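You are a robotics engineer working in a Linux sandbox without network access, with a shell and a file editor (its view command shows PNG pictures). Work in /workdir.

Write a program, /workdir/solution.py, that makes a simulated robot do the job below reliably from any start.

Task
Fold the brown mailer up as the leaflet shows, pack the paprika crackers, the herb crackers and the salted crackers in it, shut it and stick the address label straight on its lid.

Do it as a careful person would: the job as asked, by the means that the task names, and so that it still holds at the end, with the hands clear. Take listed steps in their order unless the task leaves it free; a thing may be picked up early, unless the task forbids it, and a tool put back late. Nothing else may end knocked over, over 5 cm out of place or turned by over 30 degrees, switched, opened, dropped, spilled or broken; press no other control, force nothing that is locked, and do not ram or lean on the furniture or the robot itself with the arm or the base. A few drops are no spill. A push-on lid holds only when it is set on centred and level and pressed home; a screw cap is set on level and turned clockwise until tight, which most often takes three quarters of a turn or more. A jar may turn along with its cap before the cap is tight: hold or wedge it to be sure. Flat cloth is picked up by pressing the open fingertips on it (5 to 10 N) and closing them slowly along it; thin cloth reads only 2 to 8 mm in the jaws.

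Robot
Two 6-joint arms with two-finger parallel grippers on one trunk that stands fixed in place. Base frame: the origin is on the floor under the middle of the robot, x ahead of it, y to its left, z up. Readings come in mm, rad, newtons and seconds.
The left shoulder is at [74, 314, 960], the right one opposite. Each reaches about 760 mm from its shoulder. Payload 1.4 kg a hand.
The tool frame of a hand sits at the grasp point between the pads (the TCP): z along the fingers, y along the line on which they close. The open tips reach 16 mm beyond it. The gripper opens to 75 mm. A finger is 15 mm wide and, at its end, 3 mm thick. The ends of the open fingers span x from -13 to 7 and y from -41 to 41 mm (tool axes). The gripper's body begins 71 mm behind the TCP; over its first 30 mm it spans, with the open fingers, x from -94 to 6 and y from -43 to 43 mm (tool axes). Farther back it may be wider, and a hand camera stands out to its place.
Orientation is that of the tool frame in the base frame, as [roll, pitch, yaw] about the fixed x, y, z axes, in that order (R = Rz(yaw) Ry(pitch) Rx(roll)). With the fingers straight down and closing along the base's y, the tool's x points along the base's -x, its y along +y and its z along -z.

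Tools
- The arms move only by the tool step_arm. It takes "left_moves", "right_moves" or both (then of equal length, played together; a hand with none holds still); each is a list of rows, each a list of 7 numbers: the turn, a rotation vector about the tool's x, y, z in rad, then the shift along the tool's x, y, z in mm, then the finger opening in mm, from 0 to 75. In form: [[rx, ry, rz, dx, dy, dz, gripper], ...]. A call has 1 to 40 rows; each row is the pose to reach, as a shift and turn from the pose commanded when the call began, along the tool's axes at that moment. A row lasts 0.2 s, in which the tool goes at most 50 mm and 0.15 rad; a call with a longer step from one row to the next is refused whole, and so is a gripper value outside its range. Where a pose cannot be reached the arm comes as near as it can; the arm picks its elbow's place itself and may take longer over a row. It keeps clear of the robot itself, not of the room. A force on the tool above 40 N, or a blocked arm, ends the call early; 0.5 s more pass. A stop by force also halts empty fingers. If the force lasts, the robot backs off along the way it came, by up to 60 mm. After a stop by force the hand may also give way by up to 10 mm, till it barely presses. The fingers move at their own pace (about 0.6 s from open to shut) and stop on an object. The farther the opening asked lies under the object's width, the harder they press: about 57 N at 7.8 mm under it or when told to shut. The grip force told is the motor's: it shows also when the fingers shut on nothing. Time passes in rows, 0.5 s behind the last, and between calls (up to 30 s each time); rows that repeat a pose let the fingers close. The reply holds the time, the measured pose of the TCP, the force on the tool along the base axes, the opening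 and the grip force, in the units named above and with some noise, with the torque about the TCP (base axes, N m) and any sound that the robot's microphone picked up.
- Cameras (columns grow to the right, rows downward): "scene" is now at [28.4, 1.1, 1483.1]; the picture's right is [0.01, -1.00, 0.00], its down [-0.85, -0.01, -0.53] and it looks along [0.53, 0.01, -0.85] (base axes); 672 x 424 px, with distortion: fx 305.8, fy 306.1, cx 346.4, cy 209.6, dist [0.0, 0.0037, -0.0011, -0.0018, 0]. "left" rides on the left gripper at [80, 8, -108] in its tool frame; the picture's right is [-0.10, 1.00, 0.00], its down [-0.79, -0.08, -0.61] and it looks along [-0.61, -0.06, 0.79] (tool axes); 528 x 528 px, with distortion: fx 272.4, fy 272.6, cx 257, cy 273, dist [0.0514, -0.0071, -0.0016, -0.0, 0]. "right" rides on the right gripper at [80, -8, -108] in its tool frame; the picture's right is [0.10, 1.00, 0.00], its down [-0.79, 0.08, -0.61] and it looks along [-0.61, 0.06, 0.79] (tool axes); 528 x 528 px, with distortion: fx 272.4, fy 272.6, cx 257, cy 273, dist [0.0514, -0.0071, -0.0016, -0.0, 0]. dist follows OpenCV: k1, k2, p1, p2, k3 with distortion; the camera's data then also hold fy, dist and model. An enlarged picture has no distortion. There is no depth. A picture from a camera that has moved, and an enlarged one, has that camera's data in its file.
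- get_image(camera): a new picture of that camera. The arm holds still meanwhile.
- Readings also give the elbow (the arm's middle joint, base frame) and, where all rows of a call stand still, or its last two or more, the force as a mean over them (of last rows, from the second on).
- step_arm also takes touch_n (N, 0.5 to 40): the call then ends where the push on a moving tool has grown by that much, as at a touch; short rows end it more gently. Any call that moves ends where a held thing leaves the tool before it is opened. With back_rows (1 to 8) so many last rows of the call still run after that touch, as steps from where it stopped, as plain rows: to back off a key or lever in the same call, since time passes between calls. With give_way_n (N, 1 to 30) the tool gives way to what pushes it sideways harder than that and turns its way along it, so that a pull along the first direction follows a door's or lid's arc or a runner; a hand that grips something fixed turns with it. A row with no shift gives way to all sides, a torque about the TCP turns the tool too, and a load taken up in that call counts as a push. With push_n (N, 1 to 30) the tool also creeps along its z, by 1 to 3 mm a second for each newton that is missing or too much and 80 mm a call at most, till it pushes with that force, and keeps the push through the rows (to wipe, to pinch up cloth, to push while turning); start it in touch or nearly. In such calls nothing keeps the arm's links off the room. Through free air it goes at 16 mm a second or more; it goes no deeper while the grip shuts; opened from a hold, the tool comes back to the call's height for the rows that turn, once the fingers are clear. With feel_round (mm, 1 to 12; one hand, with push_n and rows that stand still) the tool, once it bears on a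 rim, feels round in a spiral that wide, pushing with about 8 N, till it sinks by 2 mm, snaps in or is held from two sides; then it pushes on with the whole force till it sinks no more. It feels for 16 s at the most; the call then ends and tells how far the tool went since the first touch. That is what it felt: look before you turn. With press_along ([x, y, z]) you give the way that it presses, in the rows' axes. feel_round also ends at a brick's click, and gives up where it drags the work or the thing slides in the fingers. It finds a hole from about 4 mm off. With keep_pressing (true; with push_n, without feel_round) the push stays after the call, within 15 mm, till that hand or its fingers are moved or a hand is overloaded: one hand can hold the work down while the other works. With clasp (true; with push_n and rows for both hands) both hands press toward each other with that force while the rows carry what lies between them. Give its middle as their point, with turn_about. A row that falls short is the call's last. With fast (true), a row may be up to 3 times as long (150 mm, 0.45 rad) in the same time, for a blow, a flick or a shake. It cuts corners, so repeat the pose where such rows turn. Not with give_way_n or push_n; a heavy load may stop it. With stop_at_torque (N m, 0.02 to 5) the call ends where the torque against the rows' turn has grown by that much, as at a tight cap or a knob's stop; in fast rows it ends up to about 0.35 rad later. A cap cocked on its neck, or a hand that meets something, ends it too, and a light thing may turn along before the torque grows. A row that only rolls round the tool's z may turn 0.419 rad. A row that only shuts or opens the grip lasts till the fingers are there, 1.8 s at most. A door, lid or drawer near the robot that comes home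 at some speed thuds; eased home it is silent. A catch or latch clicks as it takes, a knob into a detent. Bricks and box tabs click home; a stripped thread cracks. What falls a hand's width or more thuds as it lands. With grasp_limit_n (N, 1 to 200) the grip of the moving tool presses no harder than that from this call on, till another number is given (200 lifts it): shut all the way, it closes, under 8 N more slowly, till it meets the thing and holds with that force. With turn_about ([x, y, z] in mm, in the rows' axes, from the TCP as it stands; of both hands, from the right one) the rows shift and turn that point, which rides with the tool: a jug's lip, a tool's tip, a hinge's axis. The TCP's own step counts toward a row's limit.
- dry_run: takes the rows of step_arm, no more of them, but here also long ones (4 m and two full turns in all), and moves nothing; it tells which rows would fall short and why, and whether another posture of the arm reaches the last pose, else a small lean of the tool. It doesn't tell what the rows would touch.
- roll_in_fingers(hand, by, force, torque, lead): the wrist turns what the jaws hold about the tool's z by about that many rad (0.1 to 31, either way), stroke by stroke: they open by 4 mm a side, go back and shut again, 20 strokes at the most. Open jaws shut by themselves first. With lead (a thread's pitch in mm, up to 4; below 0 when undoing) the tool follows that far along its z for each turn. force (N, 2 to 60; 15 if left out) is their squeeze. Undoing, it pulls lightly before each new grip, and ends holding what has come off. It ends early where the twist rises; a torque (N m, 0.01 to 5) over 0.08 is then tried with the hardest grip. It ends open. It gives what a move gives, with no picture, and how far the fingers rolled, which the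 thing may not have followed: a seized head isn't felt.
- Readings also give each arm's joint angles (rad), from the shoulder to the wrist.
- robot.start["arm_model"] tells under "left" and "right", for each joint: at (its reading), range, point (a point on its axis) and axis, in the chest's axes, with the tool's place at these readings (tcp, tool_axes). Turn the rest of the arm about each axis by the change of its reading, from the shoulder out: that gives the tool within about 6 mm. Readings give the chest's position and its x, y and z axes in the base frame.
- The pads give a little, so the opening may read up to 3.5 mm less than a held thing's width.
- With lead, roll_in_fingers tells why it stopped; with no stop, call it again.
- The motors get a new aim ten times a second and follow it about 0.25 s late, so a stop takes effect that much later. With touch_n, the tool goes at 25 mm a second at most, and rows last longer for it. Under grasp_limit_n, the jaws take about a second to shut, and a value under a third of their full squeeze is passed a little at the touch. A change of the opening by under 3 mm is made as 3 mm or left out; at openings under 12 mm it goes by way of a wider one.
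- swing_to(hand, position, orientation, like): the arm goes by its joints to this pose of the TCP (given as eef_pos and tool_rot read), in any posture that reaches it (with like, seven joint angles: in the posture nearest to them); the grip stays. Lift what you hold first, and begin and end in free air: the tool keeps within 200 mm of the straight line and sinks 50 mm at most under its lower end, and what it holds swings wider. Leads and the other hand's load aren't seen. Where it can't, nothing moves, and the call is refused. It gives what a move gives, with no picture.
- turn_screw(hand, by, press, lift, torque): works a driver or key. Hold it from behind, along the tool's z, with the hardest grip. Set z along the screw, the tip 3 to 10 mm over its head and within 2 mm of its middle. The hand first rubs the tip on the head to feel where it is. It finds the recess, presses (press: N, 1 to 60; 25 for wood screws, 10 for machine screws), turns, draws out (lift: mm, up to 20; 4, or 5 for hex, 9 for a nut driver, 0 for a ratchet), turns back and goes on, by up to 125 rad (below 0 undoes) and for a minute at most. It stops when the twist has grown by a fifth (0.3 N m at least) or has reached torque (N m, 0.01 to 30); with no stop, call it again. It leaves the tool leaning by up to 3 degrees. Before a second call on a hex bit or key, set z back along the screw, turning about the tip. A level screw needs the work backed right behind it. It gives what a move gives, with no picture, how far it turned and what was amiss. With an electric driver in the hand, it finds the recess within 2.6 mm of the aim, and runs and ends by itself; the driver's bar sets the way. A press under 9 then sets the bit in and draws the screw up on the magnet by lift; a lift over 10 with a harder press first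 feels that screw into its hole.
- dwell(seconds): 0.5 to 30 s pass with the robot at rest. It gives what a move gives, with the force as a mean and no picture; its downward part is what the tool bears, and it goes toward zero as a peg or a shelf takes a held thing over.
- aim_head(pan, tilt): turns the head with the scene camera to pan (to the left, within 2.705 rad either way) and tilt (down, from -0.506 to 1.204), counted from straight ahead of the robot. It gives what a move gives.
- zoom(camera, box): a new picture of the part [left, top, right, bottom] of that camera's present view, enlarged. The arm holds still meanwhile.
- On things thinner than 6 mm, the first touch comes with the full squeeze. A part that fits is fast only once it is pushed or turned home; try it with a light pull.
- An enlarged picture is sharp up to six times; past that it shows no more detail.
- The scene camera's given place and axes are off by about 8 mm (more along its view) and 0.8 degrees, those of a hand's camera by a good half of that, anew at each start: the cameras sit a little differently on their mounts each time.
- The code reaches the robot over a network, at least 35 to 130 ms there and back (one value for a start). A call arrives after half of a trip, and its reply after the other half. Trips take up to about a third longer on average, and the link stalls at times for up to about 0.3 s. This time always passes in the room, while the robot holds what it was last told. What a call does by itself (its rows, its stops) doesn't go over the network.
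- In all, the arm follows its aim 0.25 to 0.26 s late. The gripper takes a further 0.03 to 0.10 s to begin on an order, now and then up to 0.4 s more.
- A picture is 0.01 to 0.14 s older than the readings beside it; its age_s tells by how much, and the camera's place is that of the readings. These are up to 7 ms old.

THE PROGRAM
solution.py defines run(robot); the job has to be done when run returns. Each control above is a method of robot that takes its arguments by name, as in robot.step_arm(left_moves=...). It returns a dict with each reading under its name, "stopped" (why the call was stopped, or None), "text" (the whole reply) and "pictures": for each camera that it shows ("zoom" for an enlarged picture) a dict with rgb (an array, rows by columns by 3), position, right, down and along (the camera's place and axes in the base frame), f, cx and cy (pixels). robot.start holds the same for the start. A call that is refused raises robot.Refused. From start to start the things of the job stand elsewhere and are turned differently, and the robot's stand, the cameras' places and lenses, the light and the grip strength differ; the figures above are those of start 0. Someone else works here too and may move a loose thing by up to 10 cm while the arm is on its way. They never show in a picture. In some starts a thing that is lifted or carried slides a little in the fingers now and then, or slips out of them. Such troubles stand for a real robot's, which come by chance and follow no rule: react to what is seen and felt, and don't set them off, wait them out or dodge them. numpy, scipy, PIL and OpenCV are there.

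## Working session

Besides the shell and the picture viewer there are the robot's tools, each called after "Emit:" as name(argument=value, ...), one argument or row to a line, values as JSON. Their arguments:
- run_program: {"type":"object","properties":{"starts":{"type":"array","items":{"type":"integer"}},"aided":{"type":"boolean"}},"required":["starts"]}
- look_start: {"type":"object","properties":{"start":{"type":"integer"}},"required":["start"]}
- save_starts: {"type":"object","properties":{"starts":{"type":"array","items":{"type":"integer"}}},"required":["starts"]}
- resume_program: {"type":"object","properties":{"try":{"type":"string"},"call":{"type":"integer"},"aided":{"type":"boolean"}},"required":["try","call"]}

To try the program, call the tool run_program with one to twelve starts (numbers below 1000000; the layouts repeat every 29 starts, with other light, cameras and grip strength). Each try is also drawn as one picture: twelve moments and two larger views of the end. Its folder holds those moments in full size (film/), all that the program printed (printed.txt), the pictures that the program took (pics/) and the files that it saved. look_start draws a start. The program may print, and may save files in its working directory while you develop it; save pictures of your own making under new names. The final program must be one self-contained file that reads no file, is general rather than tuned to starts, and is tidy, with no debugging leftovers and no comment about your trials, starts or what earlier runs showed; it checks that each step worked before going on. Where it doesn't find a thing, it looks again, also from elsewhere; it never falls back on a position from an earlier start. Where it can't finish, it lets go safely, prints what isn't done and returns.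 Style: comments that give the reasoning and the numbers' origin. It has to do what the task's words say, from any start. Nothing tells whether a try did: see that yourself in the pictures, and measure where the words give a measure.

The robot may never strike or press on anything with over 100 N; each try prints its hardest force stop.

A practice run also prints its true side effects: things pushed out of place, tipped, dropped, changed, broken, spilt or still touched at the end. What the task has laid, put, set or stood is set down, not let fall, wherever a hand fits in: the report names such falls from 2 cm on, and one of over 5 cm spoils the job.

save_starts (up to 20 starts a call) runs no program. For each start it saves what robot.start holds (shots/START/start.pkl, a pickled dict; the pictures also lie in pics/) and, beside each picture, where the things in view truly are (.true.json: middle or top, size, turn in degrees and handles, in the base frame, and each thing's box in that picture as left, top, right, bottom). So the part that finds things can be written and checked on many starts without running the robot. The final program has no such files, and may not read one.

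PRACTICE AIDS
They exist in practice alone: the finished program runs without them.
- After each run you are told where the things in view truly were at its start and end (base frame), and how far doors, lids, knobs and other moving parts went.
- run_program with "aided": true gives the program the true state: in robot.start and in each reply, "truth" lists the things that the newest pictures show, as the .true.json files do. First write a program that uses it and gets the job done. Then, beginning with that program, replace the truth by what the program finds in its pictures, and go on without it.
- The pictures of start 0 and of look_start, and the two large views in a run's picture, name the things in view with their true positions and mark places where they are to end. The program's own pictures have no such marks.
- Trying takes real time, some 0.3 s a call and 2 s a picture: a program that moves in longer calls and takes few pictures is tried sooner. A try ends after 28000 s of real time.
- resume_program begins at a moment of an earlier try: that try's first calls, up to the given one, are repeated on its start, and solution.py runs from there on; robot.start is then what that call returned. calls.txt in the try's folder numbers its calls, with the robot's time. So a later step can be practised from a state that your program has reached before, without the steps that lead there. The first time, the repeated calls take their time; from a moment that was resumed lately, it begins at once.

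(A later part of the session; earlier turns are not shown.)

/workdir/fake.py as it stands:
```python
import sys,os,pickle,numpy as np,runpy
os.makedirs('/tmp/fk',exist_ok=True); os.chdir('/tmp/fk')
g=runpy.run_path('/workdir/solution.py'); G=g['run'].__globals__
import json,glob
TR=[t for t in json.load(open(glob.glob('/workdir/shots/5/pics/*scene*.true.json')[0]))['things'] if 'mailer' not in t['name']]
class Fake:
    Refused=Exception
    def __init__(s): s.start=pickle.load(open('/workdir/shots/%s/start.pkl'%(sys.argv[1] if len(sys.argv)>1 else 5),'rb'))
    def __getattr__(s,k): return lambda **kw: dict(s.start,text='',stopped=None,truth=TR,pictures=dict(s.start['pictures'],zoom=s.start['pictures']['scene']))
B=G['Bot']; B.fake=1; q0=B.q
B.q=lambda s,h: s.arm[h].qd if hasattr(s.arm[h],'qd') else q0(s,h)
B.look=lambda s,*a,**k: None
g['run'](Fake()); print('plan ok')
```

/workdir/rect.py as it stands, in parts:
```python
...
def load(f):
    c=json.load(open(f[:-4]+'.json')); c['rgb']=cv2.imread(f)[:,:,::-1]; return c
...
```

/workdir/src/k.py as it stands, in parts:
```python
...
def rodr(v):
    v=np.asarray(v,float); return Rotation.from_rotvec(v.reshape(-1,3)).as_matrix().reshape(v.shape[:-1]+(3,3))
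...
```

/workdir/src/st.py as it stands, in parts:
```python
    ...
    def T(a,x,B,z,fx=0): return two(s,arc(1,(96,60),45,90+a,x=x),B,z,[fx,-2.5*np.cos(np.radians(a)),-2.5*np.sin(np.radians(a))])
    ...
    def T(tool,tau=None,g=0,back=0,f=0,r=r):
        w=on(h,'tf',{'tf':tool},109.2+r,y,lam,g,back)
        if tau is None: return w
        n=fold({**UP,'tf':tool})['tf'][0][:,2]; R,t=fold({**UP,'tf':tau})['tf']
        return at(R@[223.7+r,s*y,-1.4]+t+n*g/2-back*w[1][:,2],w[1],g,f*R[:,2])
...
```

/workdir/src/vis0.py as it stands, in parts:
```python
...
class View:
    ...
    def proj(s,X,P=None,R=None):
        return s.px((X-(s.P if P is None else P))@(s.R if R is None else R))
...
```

```bash
cd /workdir; cat > /tmp/t1.py <<'E'
exec(open('/workdir/src/k.py').read()+open('/workdir/src/vis0.py').read())
import pickle
ims=[]
for s,h,m in ((0,'left',[-10,5.7,7.7,.4,-.16,-.27]),(0,'right',[2.3,-1.5,1.7,-.04,-.58,.16]),(5,'left',[-6,0,4,-.05,0,0]),(5,'right',[5.2,.2,-.44,-.09,-.42,-.08])):
    st,log=pickle.load(open(f'/workdir/runs/005_start{s}/cal.pkl','rb'))
    r=[r for k,r in log if k==h][3]; v=View(r['pictures'][h]); v0=View(st['pictures'][h])
    R0=Rotation.from_euler('xyz',st[h+'_tool_rot']).as_matrix(); P0=np.array(st[h+'_eef_pos']); mP=R0.T@(v0.P-P0); mR=R0.T@v0.R; g=r.get(h+'_grip_width',75); print(g,v.f,v.c)
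    im=cv2.resize(v.rgb[...,::-1],None,fx=3,fy=3,interpolation=cv2.INTER_CUBIC)
    for (P,R),col in (((mP,mR),(0,0,255)),((mP+m[:3],rodr(np.radians(m[3:]))@mR),(0,255,0))):
        for e in (1,-1):
            for u in v.proj(np.array([(7,e*g/2,16),(-6,e*g/2,16),(7,e*(g/2+3),16),(7,e*g/2,-20),(7,e*g/2,-50)]),P,R): cv2.circle(im,tuple(int(x) for x in (u+.5)*3),3,col,-1)
    ims.append(im[700:1400,300:1250])
cv2.imwrite('/workdir/pics/a.png',np.vstack([np.hstack(ims[:2]),np.hstack(ims[2:])]))
E
python3 /tmp/t1.py
```

```text
75 [272.4 272.6] [257. 273.]
75 [272.4 272.6] [257. 273.]
75 [272.4 272.6] [257. 273.]
75 [272.4 272.6] [257. 273.]
```

View /workdir/pics/a.png

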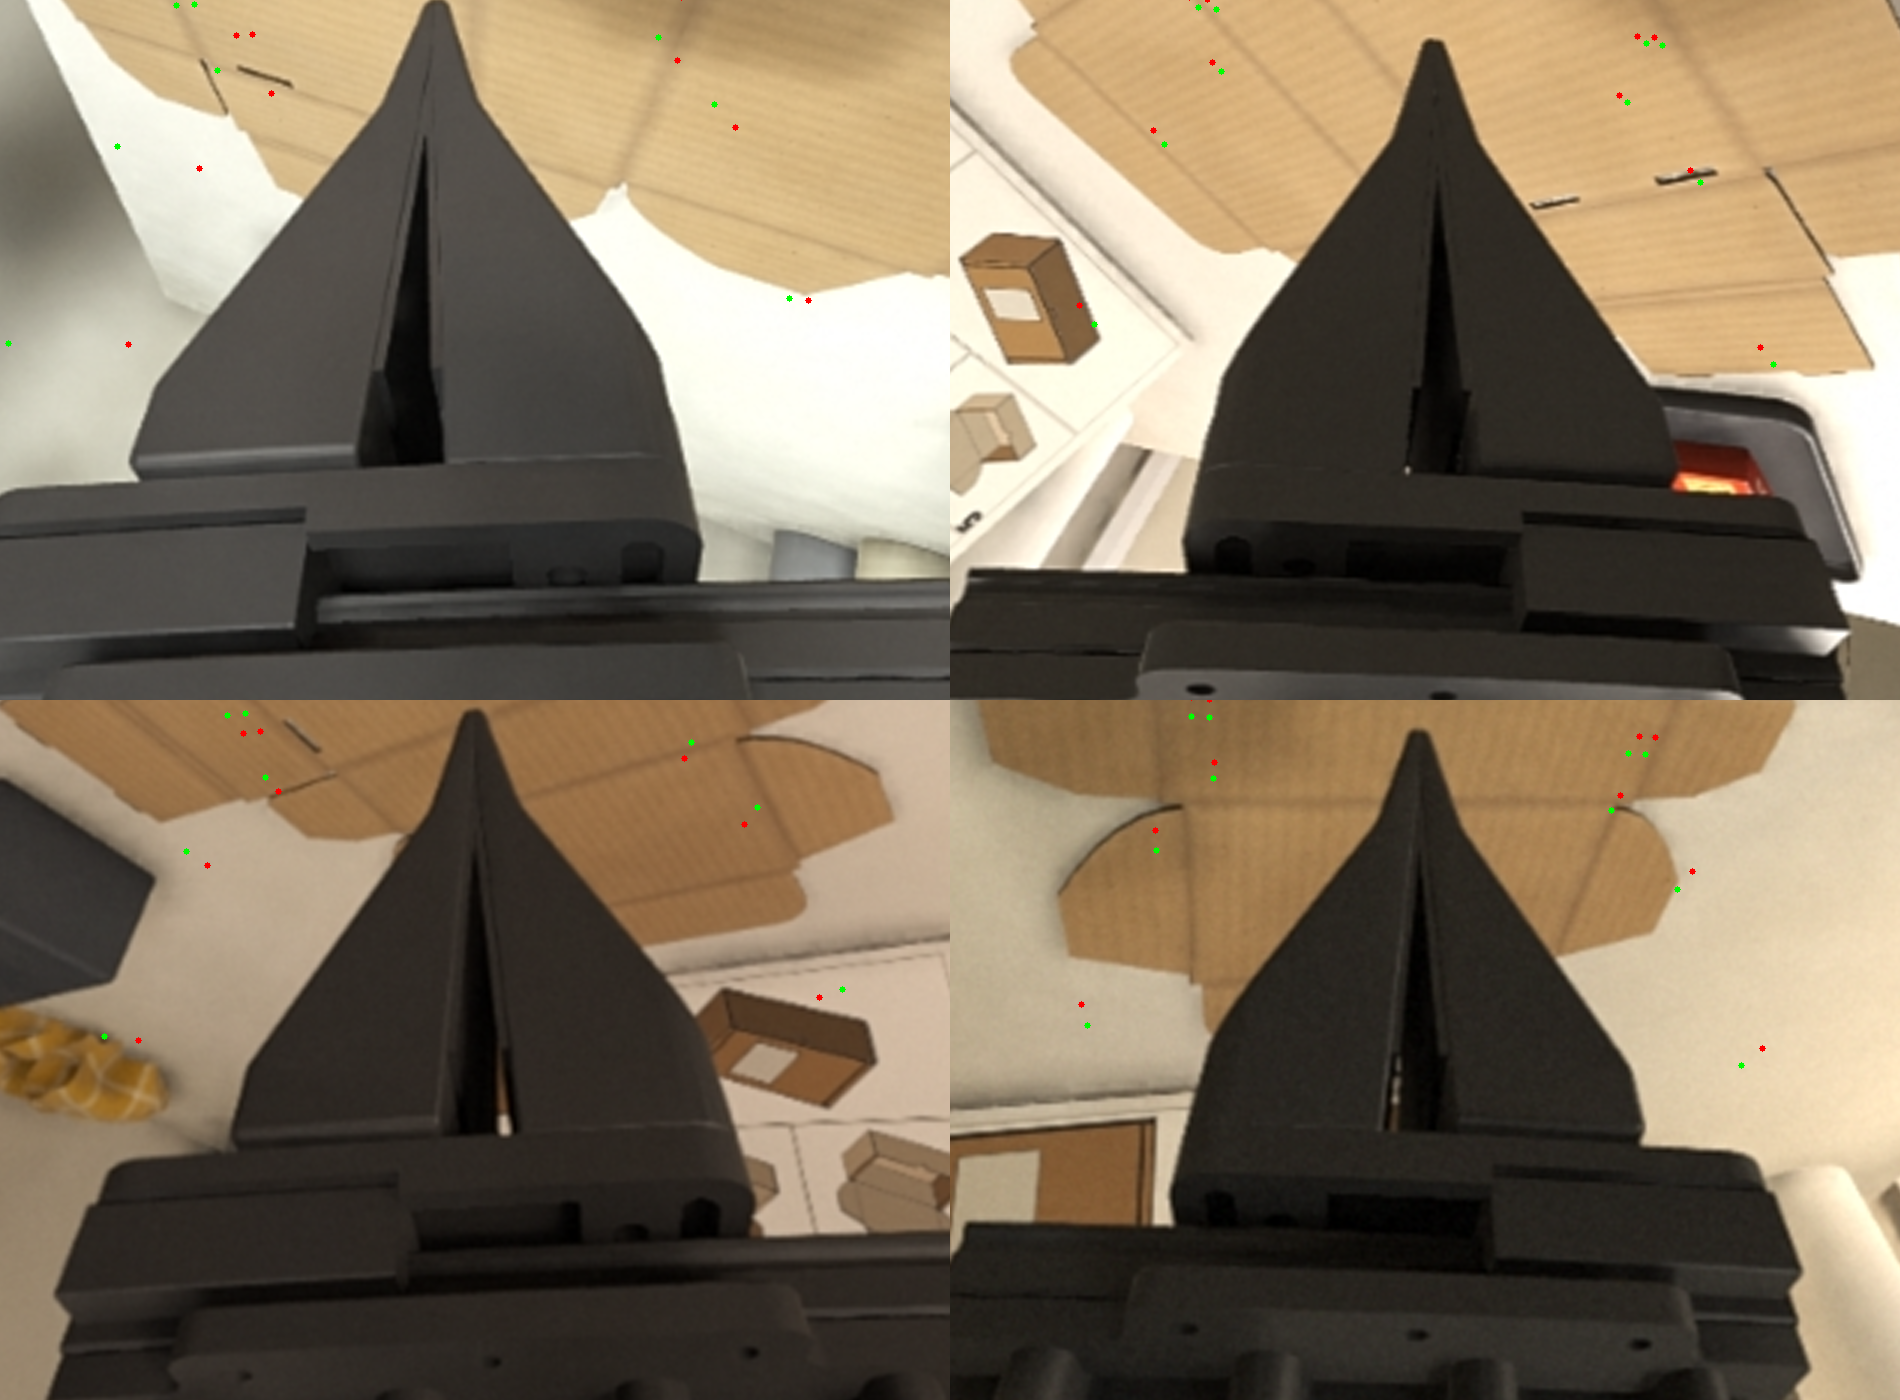

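```bash
cd /workdir; ls runs/060_start5/pics | head -8; ls runs/063_start5/pics | tr '\n' ' '; echo; ls runs/074_start5/pics | tr '\n' ' '; echo; ls runs/066_start5/pics | grep zoom.png | tr '\n' ' '; ls runs/061_start5/pics runs/062_start5/pics | grep zoom.png | tr '\n' ' '
```

```text
136_zoom.json
136_zoom.png
141_zoom.json
141_zoom.png
159_zoom.json
159_zoom.png
165_zoom.json
165_zoom.png
154_zoom.json 154_zoom.png 167_zoom.json 167_zoom.png 172_zoom.json 172_zoom.png 185_left.json 185_left.png 187_left.json 187_left.png 189_left.json 189_left.png 191_left.json 191_left.png 193_left.json 193_left.png 196_left.json 196_left.png 201_left.json 201_left.png 209_zoom.json 209_zoom.png 216_right.json 216_right.png 218_right.json 218_right.png 220_right.json 220_right.png 222_right.json 222_right.png 225_right.json 225_right.png 227_right.json 227_right.png 230_right.json 230_right.png 234_right.json 234_right.png 237_zoom.json 237_zoom.png 
332_right.json 332_right.png 338_zoom.json 338_zoom.png 342_right.json 342_right.png 347_right.json 347_right.png 349_right.json 349_right.png 351_right.json 351_right.png 353_right.json 353_right.png 356_zoom.json 356_zoom.png 
281_zoom.png 298_zoom.png 313_zoom.png 153_zoom.png 154_zoom.png 
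```

```bash
cd /workdir; ls; wc -l src/*.py; cat mk.sh; cat src/k.py src/box.py
```

```text
cal1.py
cal2.py
calout.pkl
fake.py
id1.py
id2.py
id3.py
kin.py
lg.sh
mk.sh
mont.py
ov.py
pics
pr.py
rect.py
runs
s1.py
s10.py
s11.py
s12.py
s13.py
s2.py
s3.py
s4.py
s5.py
s6.py
s7.py
s8.py
s9.py
sh.sh
shots
solution.py
src
start0
  133 src/b.py
   37 src/box.py
   29 src/e1.py
    8 src/e10.py
   11 src/e11.py
   15 src/e12.py
    9 src/e13.py
    3 src/e14.py
    3 src/e15.py
    9 src/e16.py
   21 src/e17.py
   11 src/e18.py
    9 src/e19.py
   29 src/e2.py
   28 src/e20.py
    7 src/e21.py
   29 src/e22.py
    3 src/e23.py
    8 src/e24.py
   11 src/e25.py
   20 src/e26.py
   14 src/e27.py
    6 src/e28.py
   33 src/e29.py
   21 src/e3.py
   37 src/e30.py
   11 src/e4.py
   12 src/e5.py
   18 src/e6.py
   36 src/e7.py
    5 src/e8.py
   13 src/e9.py
   17 src/geo.py
   55 src/k.py
   51 src/lib0.py
   29 src/lib1.py
  113 src/lib2.py
   56 src/plan.py
  275 src/st.py
  123 src/st_old.py
   31 src/vis0.py
 1389 total
cat src/k.py src/box.py src/vis0.py src/b.py src/plan.py src/st.py src/$1.py > solution.py
python3 fake.py $2 2>&1 | tail -4 | cut -c1-200; grep -E 'THING|ARMS|BODY|TABLE|MOVE|place|plan' /tmp/fk/log.txt
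import numpy as np
import cv2
from scipy.spatial.transform import Rotation
from scipy.sparse.csgraph import dijkstra
np.set_printoptions(precision=1,suppress=True,linewidth=170)
X,Y,Z=np.eye(3)
SIDE={'left':1,'right':-1}
def unit(v):
    v=np.asarray(v,float); return v/np.linalg.norm(v,axis=-1,keepdims=True)
def rodr(v):
    v=np.asarray(v,float); return Rotation.from_rotvec(v.reshape(-1,3)).as_matrix().reshape(v.shape[:-1]+(3,3))
def logr(R):
    return Rotation.from_matrix(R.reshape(-1,3,3)).as_rotvec().reshape(R.shape[:-1])
def rot(axis,deg): return rodr(unit(axis)*np.radians(deg)[...,None])
def mv(R,v): return (R@np.asarray(v,float)[...,None])[...,0]
def frame(z,y):
    z,y=np.broadcast_arrays(unit(z),y); x=unit(np.cross(y,z)); return np.stack([x,np.cross(z,x),z],-1)
DOWN=np.diag([-1.,1,-1]); AHEAD=np.array([[0,0,1.],[0,1,0],[-1,0,0]])
UPPER,FORE,WRIST,HAND=264.,np.array([245.,0,60]),74.,np.array([44,0,166.3+16])
LOW=np.array([-2.5,-1.54,-1.535,-1.536,-1.536,-2.06]); HIGH=np.array([2.5,2.06,1.48,1.536,1.536,2.06])
def fk(s,q):
    """q: yaw, shoulder, elbow, wrist pitch, wrist yaw, roll; returns finger tip, R, joint points, joint axes"""
    q=np.asarray(q,float); R0=rodr(Z*q[...,:1]); p0=np.array([60,300.*s,960])+0*R0[...,0]; p1=p0+20*R0[...,0]
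    R1=R0@rodr(Y*q[...,1:2]); p2=p1+UPPER*R1[...,2]
    R2=R1@rodr(Y*q[...,2:3]); p3=p2+R2@FORE
    R3=R2@rodr(Y*q[...,3:4]); p4=p3+WRIST*R3[...,0]
    R=R3@rodr(Z*q[...,4:5])@rodr(X*q[...,5:6])@AHEAD
    return p4+R@HAND,R,np.stack([p0,p1,p2,p3,p4,p4],-2),np.stack([R0[...,2],R0[...,1],R0[...,1],R0[...,1],R3[...,2],R[...,2]],-2)
def ik(s,P,R):
    W=P-R@HAND-[60,300.*s,960]; R=np.broadcast_to(R,W.shape+(3,)); yaw=np.arctan2(W[...,1],W[...,0])
    L=rodr(-Z*yaw[...,None])@R; z=L[...,2]
    pitch=(np.arctan2(-z[...,2],z[...,0])+1.8)%(2*np.pi)-1.8; wy=np.arcsin(np.clip(z[...,1],-1,1))
    T=rodr(-Z*wy[...,None])@rodr(-Y*pitch[...,None])@L; roll=np.arctan2(T[...,2,1],T[...,1,1])
    u=np.hypot(W[...,0],W[...,1])-20-WRIST*np.cos(pitch); v=W[...,2]+WRIST*np.sin(pitch)
    d=np.hypot(u,v); f=np.linalg.norm(FORE); c=(d*d-UPPER**2-f*f)/(2*UPPER*f); bend=np.arccos(np.clip(c,-1,1))
    sh=np.arctan2(u,v)-np.arctan2(f*np.sin(bend),UPPER+f*np.cos(bend)); el=bend-np.arctan2(FORE[0],FORE[2])
    q=np.stack([yaw,sh,el,pitch-sh-el,wy,roll],-1)
    return q,np.minimum(np.minimum(q-LOW,HIGH-q).min(-1),np.minimum(bend-.3,(.98-c)*5))
def to_robot(s,q): return np.array([-s*q[0],q[1],0,q[2]+np.pi/2,q[3],np.pi/2+s*q[4],-s*q[5]])
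def from_robot(s,a): return np.array([-s*a[0],a[1],a[3]-np.pi/2,a[4],s*(a[5]-np.pi/2),-s*a[6]])
def _line(a,b,n): return list(np.linspace(a,b,n))
# x, y beyond the pad's face, z from the tip, radius
FINGER=np.array(_line((7,0,16,0),(7,0,-55,0),6)+[(-6,0,16,0),(-25,0,-8,0),(-47,0,-30,0),(-68,0,-48,0),(-94,0,-57,0)]
  +[(7,3,16,0),(-6,3,16,0),(7,4.5,1,0),(-15,4.5,4,0),(7,6.5,-14,0),(-30,6.5,-14,0),(7,15,-35,0),(-52,15,-35,0)]+_line((7,25,-55,0),(-94,25,-57,0),5))-[0,0,16,0]
PALM=np.array([(x,y,-79,9) for x in (-86,-65,-44,-23,-2) for y in (-37,-12,12,37)]+[(-44,0,z,30) for z in (-110,-135,-160,-185)]
  +[(x,0,-120,8) for x in (0,20,40,60)]+[(80,0,-112,14)],float)-[0,0,16,0]
def body(s,q,g):
    P,R,pts,axs=fk(s,q)
    f=FINGER+[0,g/2,0,0]; t=np.vstack([f,f*[1,-1,1,1],PALM]); w=pts[...,4,:]; up=axs[...,4,:]; j=pts[...,3,:]; e=pts[...,2,:]
    arm=np.stack([w+up*k for k in (47,70)]+[j+(w-j)*k for k in (0,.5)]+[j+(e-j)*k for k in (.12,.3,.5,.7,1)],-2)
    C=np.concatenate([P[...,None,:]+t[:,:3]@np.swapaxes(R,-1,-2),arm],-2)
    return C,np.r_[t[:,3],33,33,34,34,[40]*5]
def boxgap(C,r,c,half):
    d=np.abs(C-c)-half
    return np.linalg.norm(np.maximum(d,0),axis=-1)+np.minimum(d.max(-1),0)-r
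def _rect(x0,x1,y0,y1): return [(x0,y0),(x1,y0),(x1,y1),(x0,y1)]
PANELS={'base':(None,None,None,_rect(-56.5,56.5,-98.2,98.2)),
 'fw':('base',(-56.5,0),(-1,0),[(-56.5,95.5),(-114,95.5),(-114,10.5),(-108.6,9),(-104.9,5.2),(-103.5,0),(-104.9,-5.2),(-108.6,-9),(-114,-10.5),(-114,-95.5),(-56.5,-95.5)]),
 'bw':('base',(56.5,0),(1,0),_rect(56.5,114.5,-95.5,95.5)),
 'l':('bw',(114.5,0),(1,0),_rect(114.5,223.7,-87.7,87.7)),
 'tf':('l',(223.7,0),(1,0),[(223.7,-82.2),(254.5,-82.2),(262.5,-80.6),(269.3,-76),(273.9,-69.2),(275.5,-61),(275.5,61),(273.9,69.2),(269.3,76),(262.5,80.6),(254.5,82.2),(223.7,82.2)])}
for _n,_s in (('l',1),('r',-1)):
    _m=lambda pts,e=1:[(e*x,_s*y) for x,y in pts][::e*_s]
    for _w,_e in (('f',-1),('b',1)):
        PANELS[_n+_w+'e']=(_w+'w',(0,_s*94.8),(0,_s),_m([(59.3,94.8),(112,94.8),(110.3,123.4),(96.3,147.7),(62.8,147.7),(59.3,144.5)],_e))
    PANELS[_n+'ow']=('base',(0,_s*98.2),(0,_s),_m(_rect(-58,58,98.2,156.3)))
    PANELS[_n+'wt']=(_n+'ow',(0,_s*156.3),(0,_s),_m(_rect(-54,54,156.3,163)))
    PANELS[_n+'iw']=(_n+'wt',(0,_s*163),(0,_s),_m([(-53.5,163),(53.5,163),(50.8,219.6),(40.5,219.6),(38.5,222.5),(20,222.5),(18,219.6),(-18,219.6),(-20,222.5),(-38.5,222.5),(-40.5,219.6),(-50.8,219.6)]))
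    PANELS[_n+'lw']=('l',(0,_s*86),(0,_s),_m([(117,86),(217.2,86),(200.3,136.1),(163.5,136.1),(147.8,126.4),(131.3,113.3),(123.5,105),(117,96)]))
def fold(ang):
    """panel -> (R, t) taking flat mid-plane points (x, y, 0) to the mailer frame"""
    T={'base':(np.eye(3),1.4*Z)}
    for k,(par,h,d,_) in PANELS.items():
        if par:
            R0,t0=T[par]; h=np.array([*h,0.]); R=rot([d[1],-d[0],0],ang.get(k,0.)); T[k]=(R0@R,t0+R0@(h-R@h))
    return T
def _cloud(poly,step=7):
    poly=np.array(poly); P=[np.linspace(a,b,int(np.linalg.norm(b-a)/step)+1,endpoint=False) for a,b in zip(poly,np.roll(poly,-1,0))]
    lo,hi=poly.min(0),poly.max(0); c=poly.astype(np.float32)
    P.append(np.array([(x,y) for x in np.arange(lo[0]+7,hi[0]-3,14) for y in np.arange(lo[1]+7,hi[1]-3,14) if cv2.pointPolygonTest(c,(x,y),False)>0]).reshape(-1,2))
    P=np.vstack(P); return np.c_[P,0*P[:,0]]
CLOUD={k:_cloud(v[3]) for k,v in PANELS.items()}
def cloud(ang,skip=()):
    return np.vstack([CLOUD[k]@R.T+t for k,(R,t) in fold(ang).items() if k not in skip])
def handgap(P,R,g,pts):
    """distance (roughly) from points to the hand whose finger tips' middle is at P"""
    L=((pts-P[...,None,:])@R).astype(np.float32); x,y,z=L[...,0],np.abs(L[...,1]),L[...,2]; t=y-g/2; mx=lambda *a: np.max(np.broadcast_arrays(*a),0)
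    low=mx(-t,z,-46-z,x-7,(-x-6)*.746+z*.665,(t-3)*.98+z*.2)
    high=mx(-t,z+46,-87-z,x-7,-x-95,(-x-47)*.5+(z+46)*.867,t-25,(t-13)*.9+(z+46)*.43)
    rail=mx(x-7,-x-95,y-46,z+87,-104-z); motor=mx(np.hypot(x+44,y)-30,z+104,-215-z)
    cam=mx(np.abs(x-80)-15,y-22,np.abs(z+124)-16); stem=mx(x-70,-x-15,y-9,np.abs(z+136)-8)
    return np.min([low,high,rail,motor,cam,stem],0).min(-1)
```

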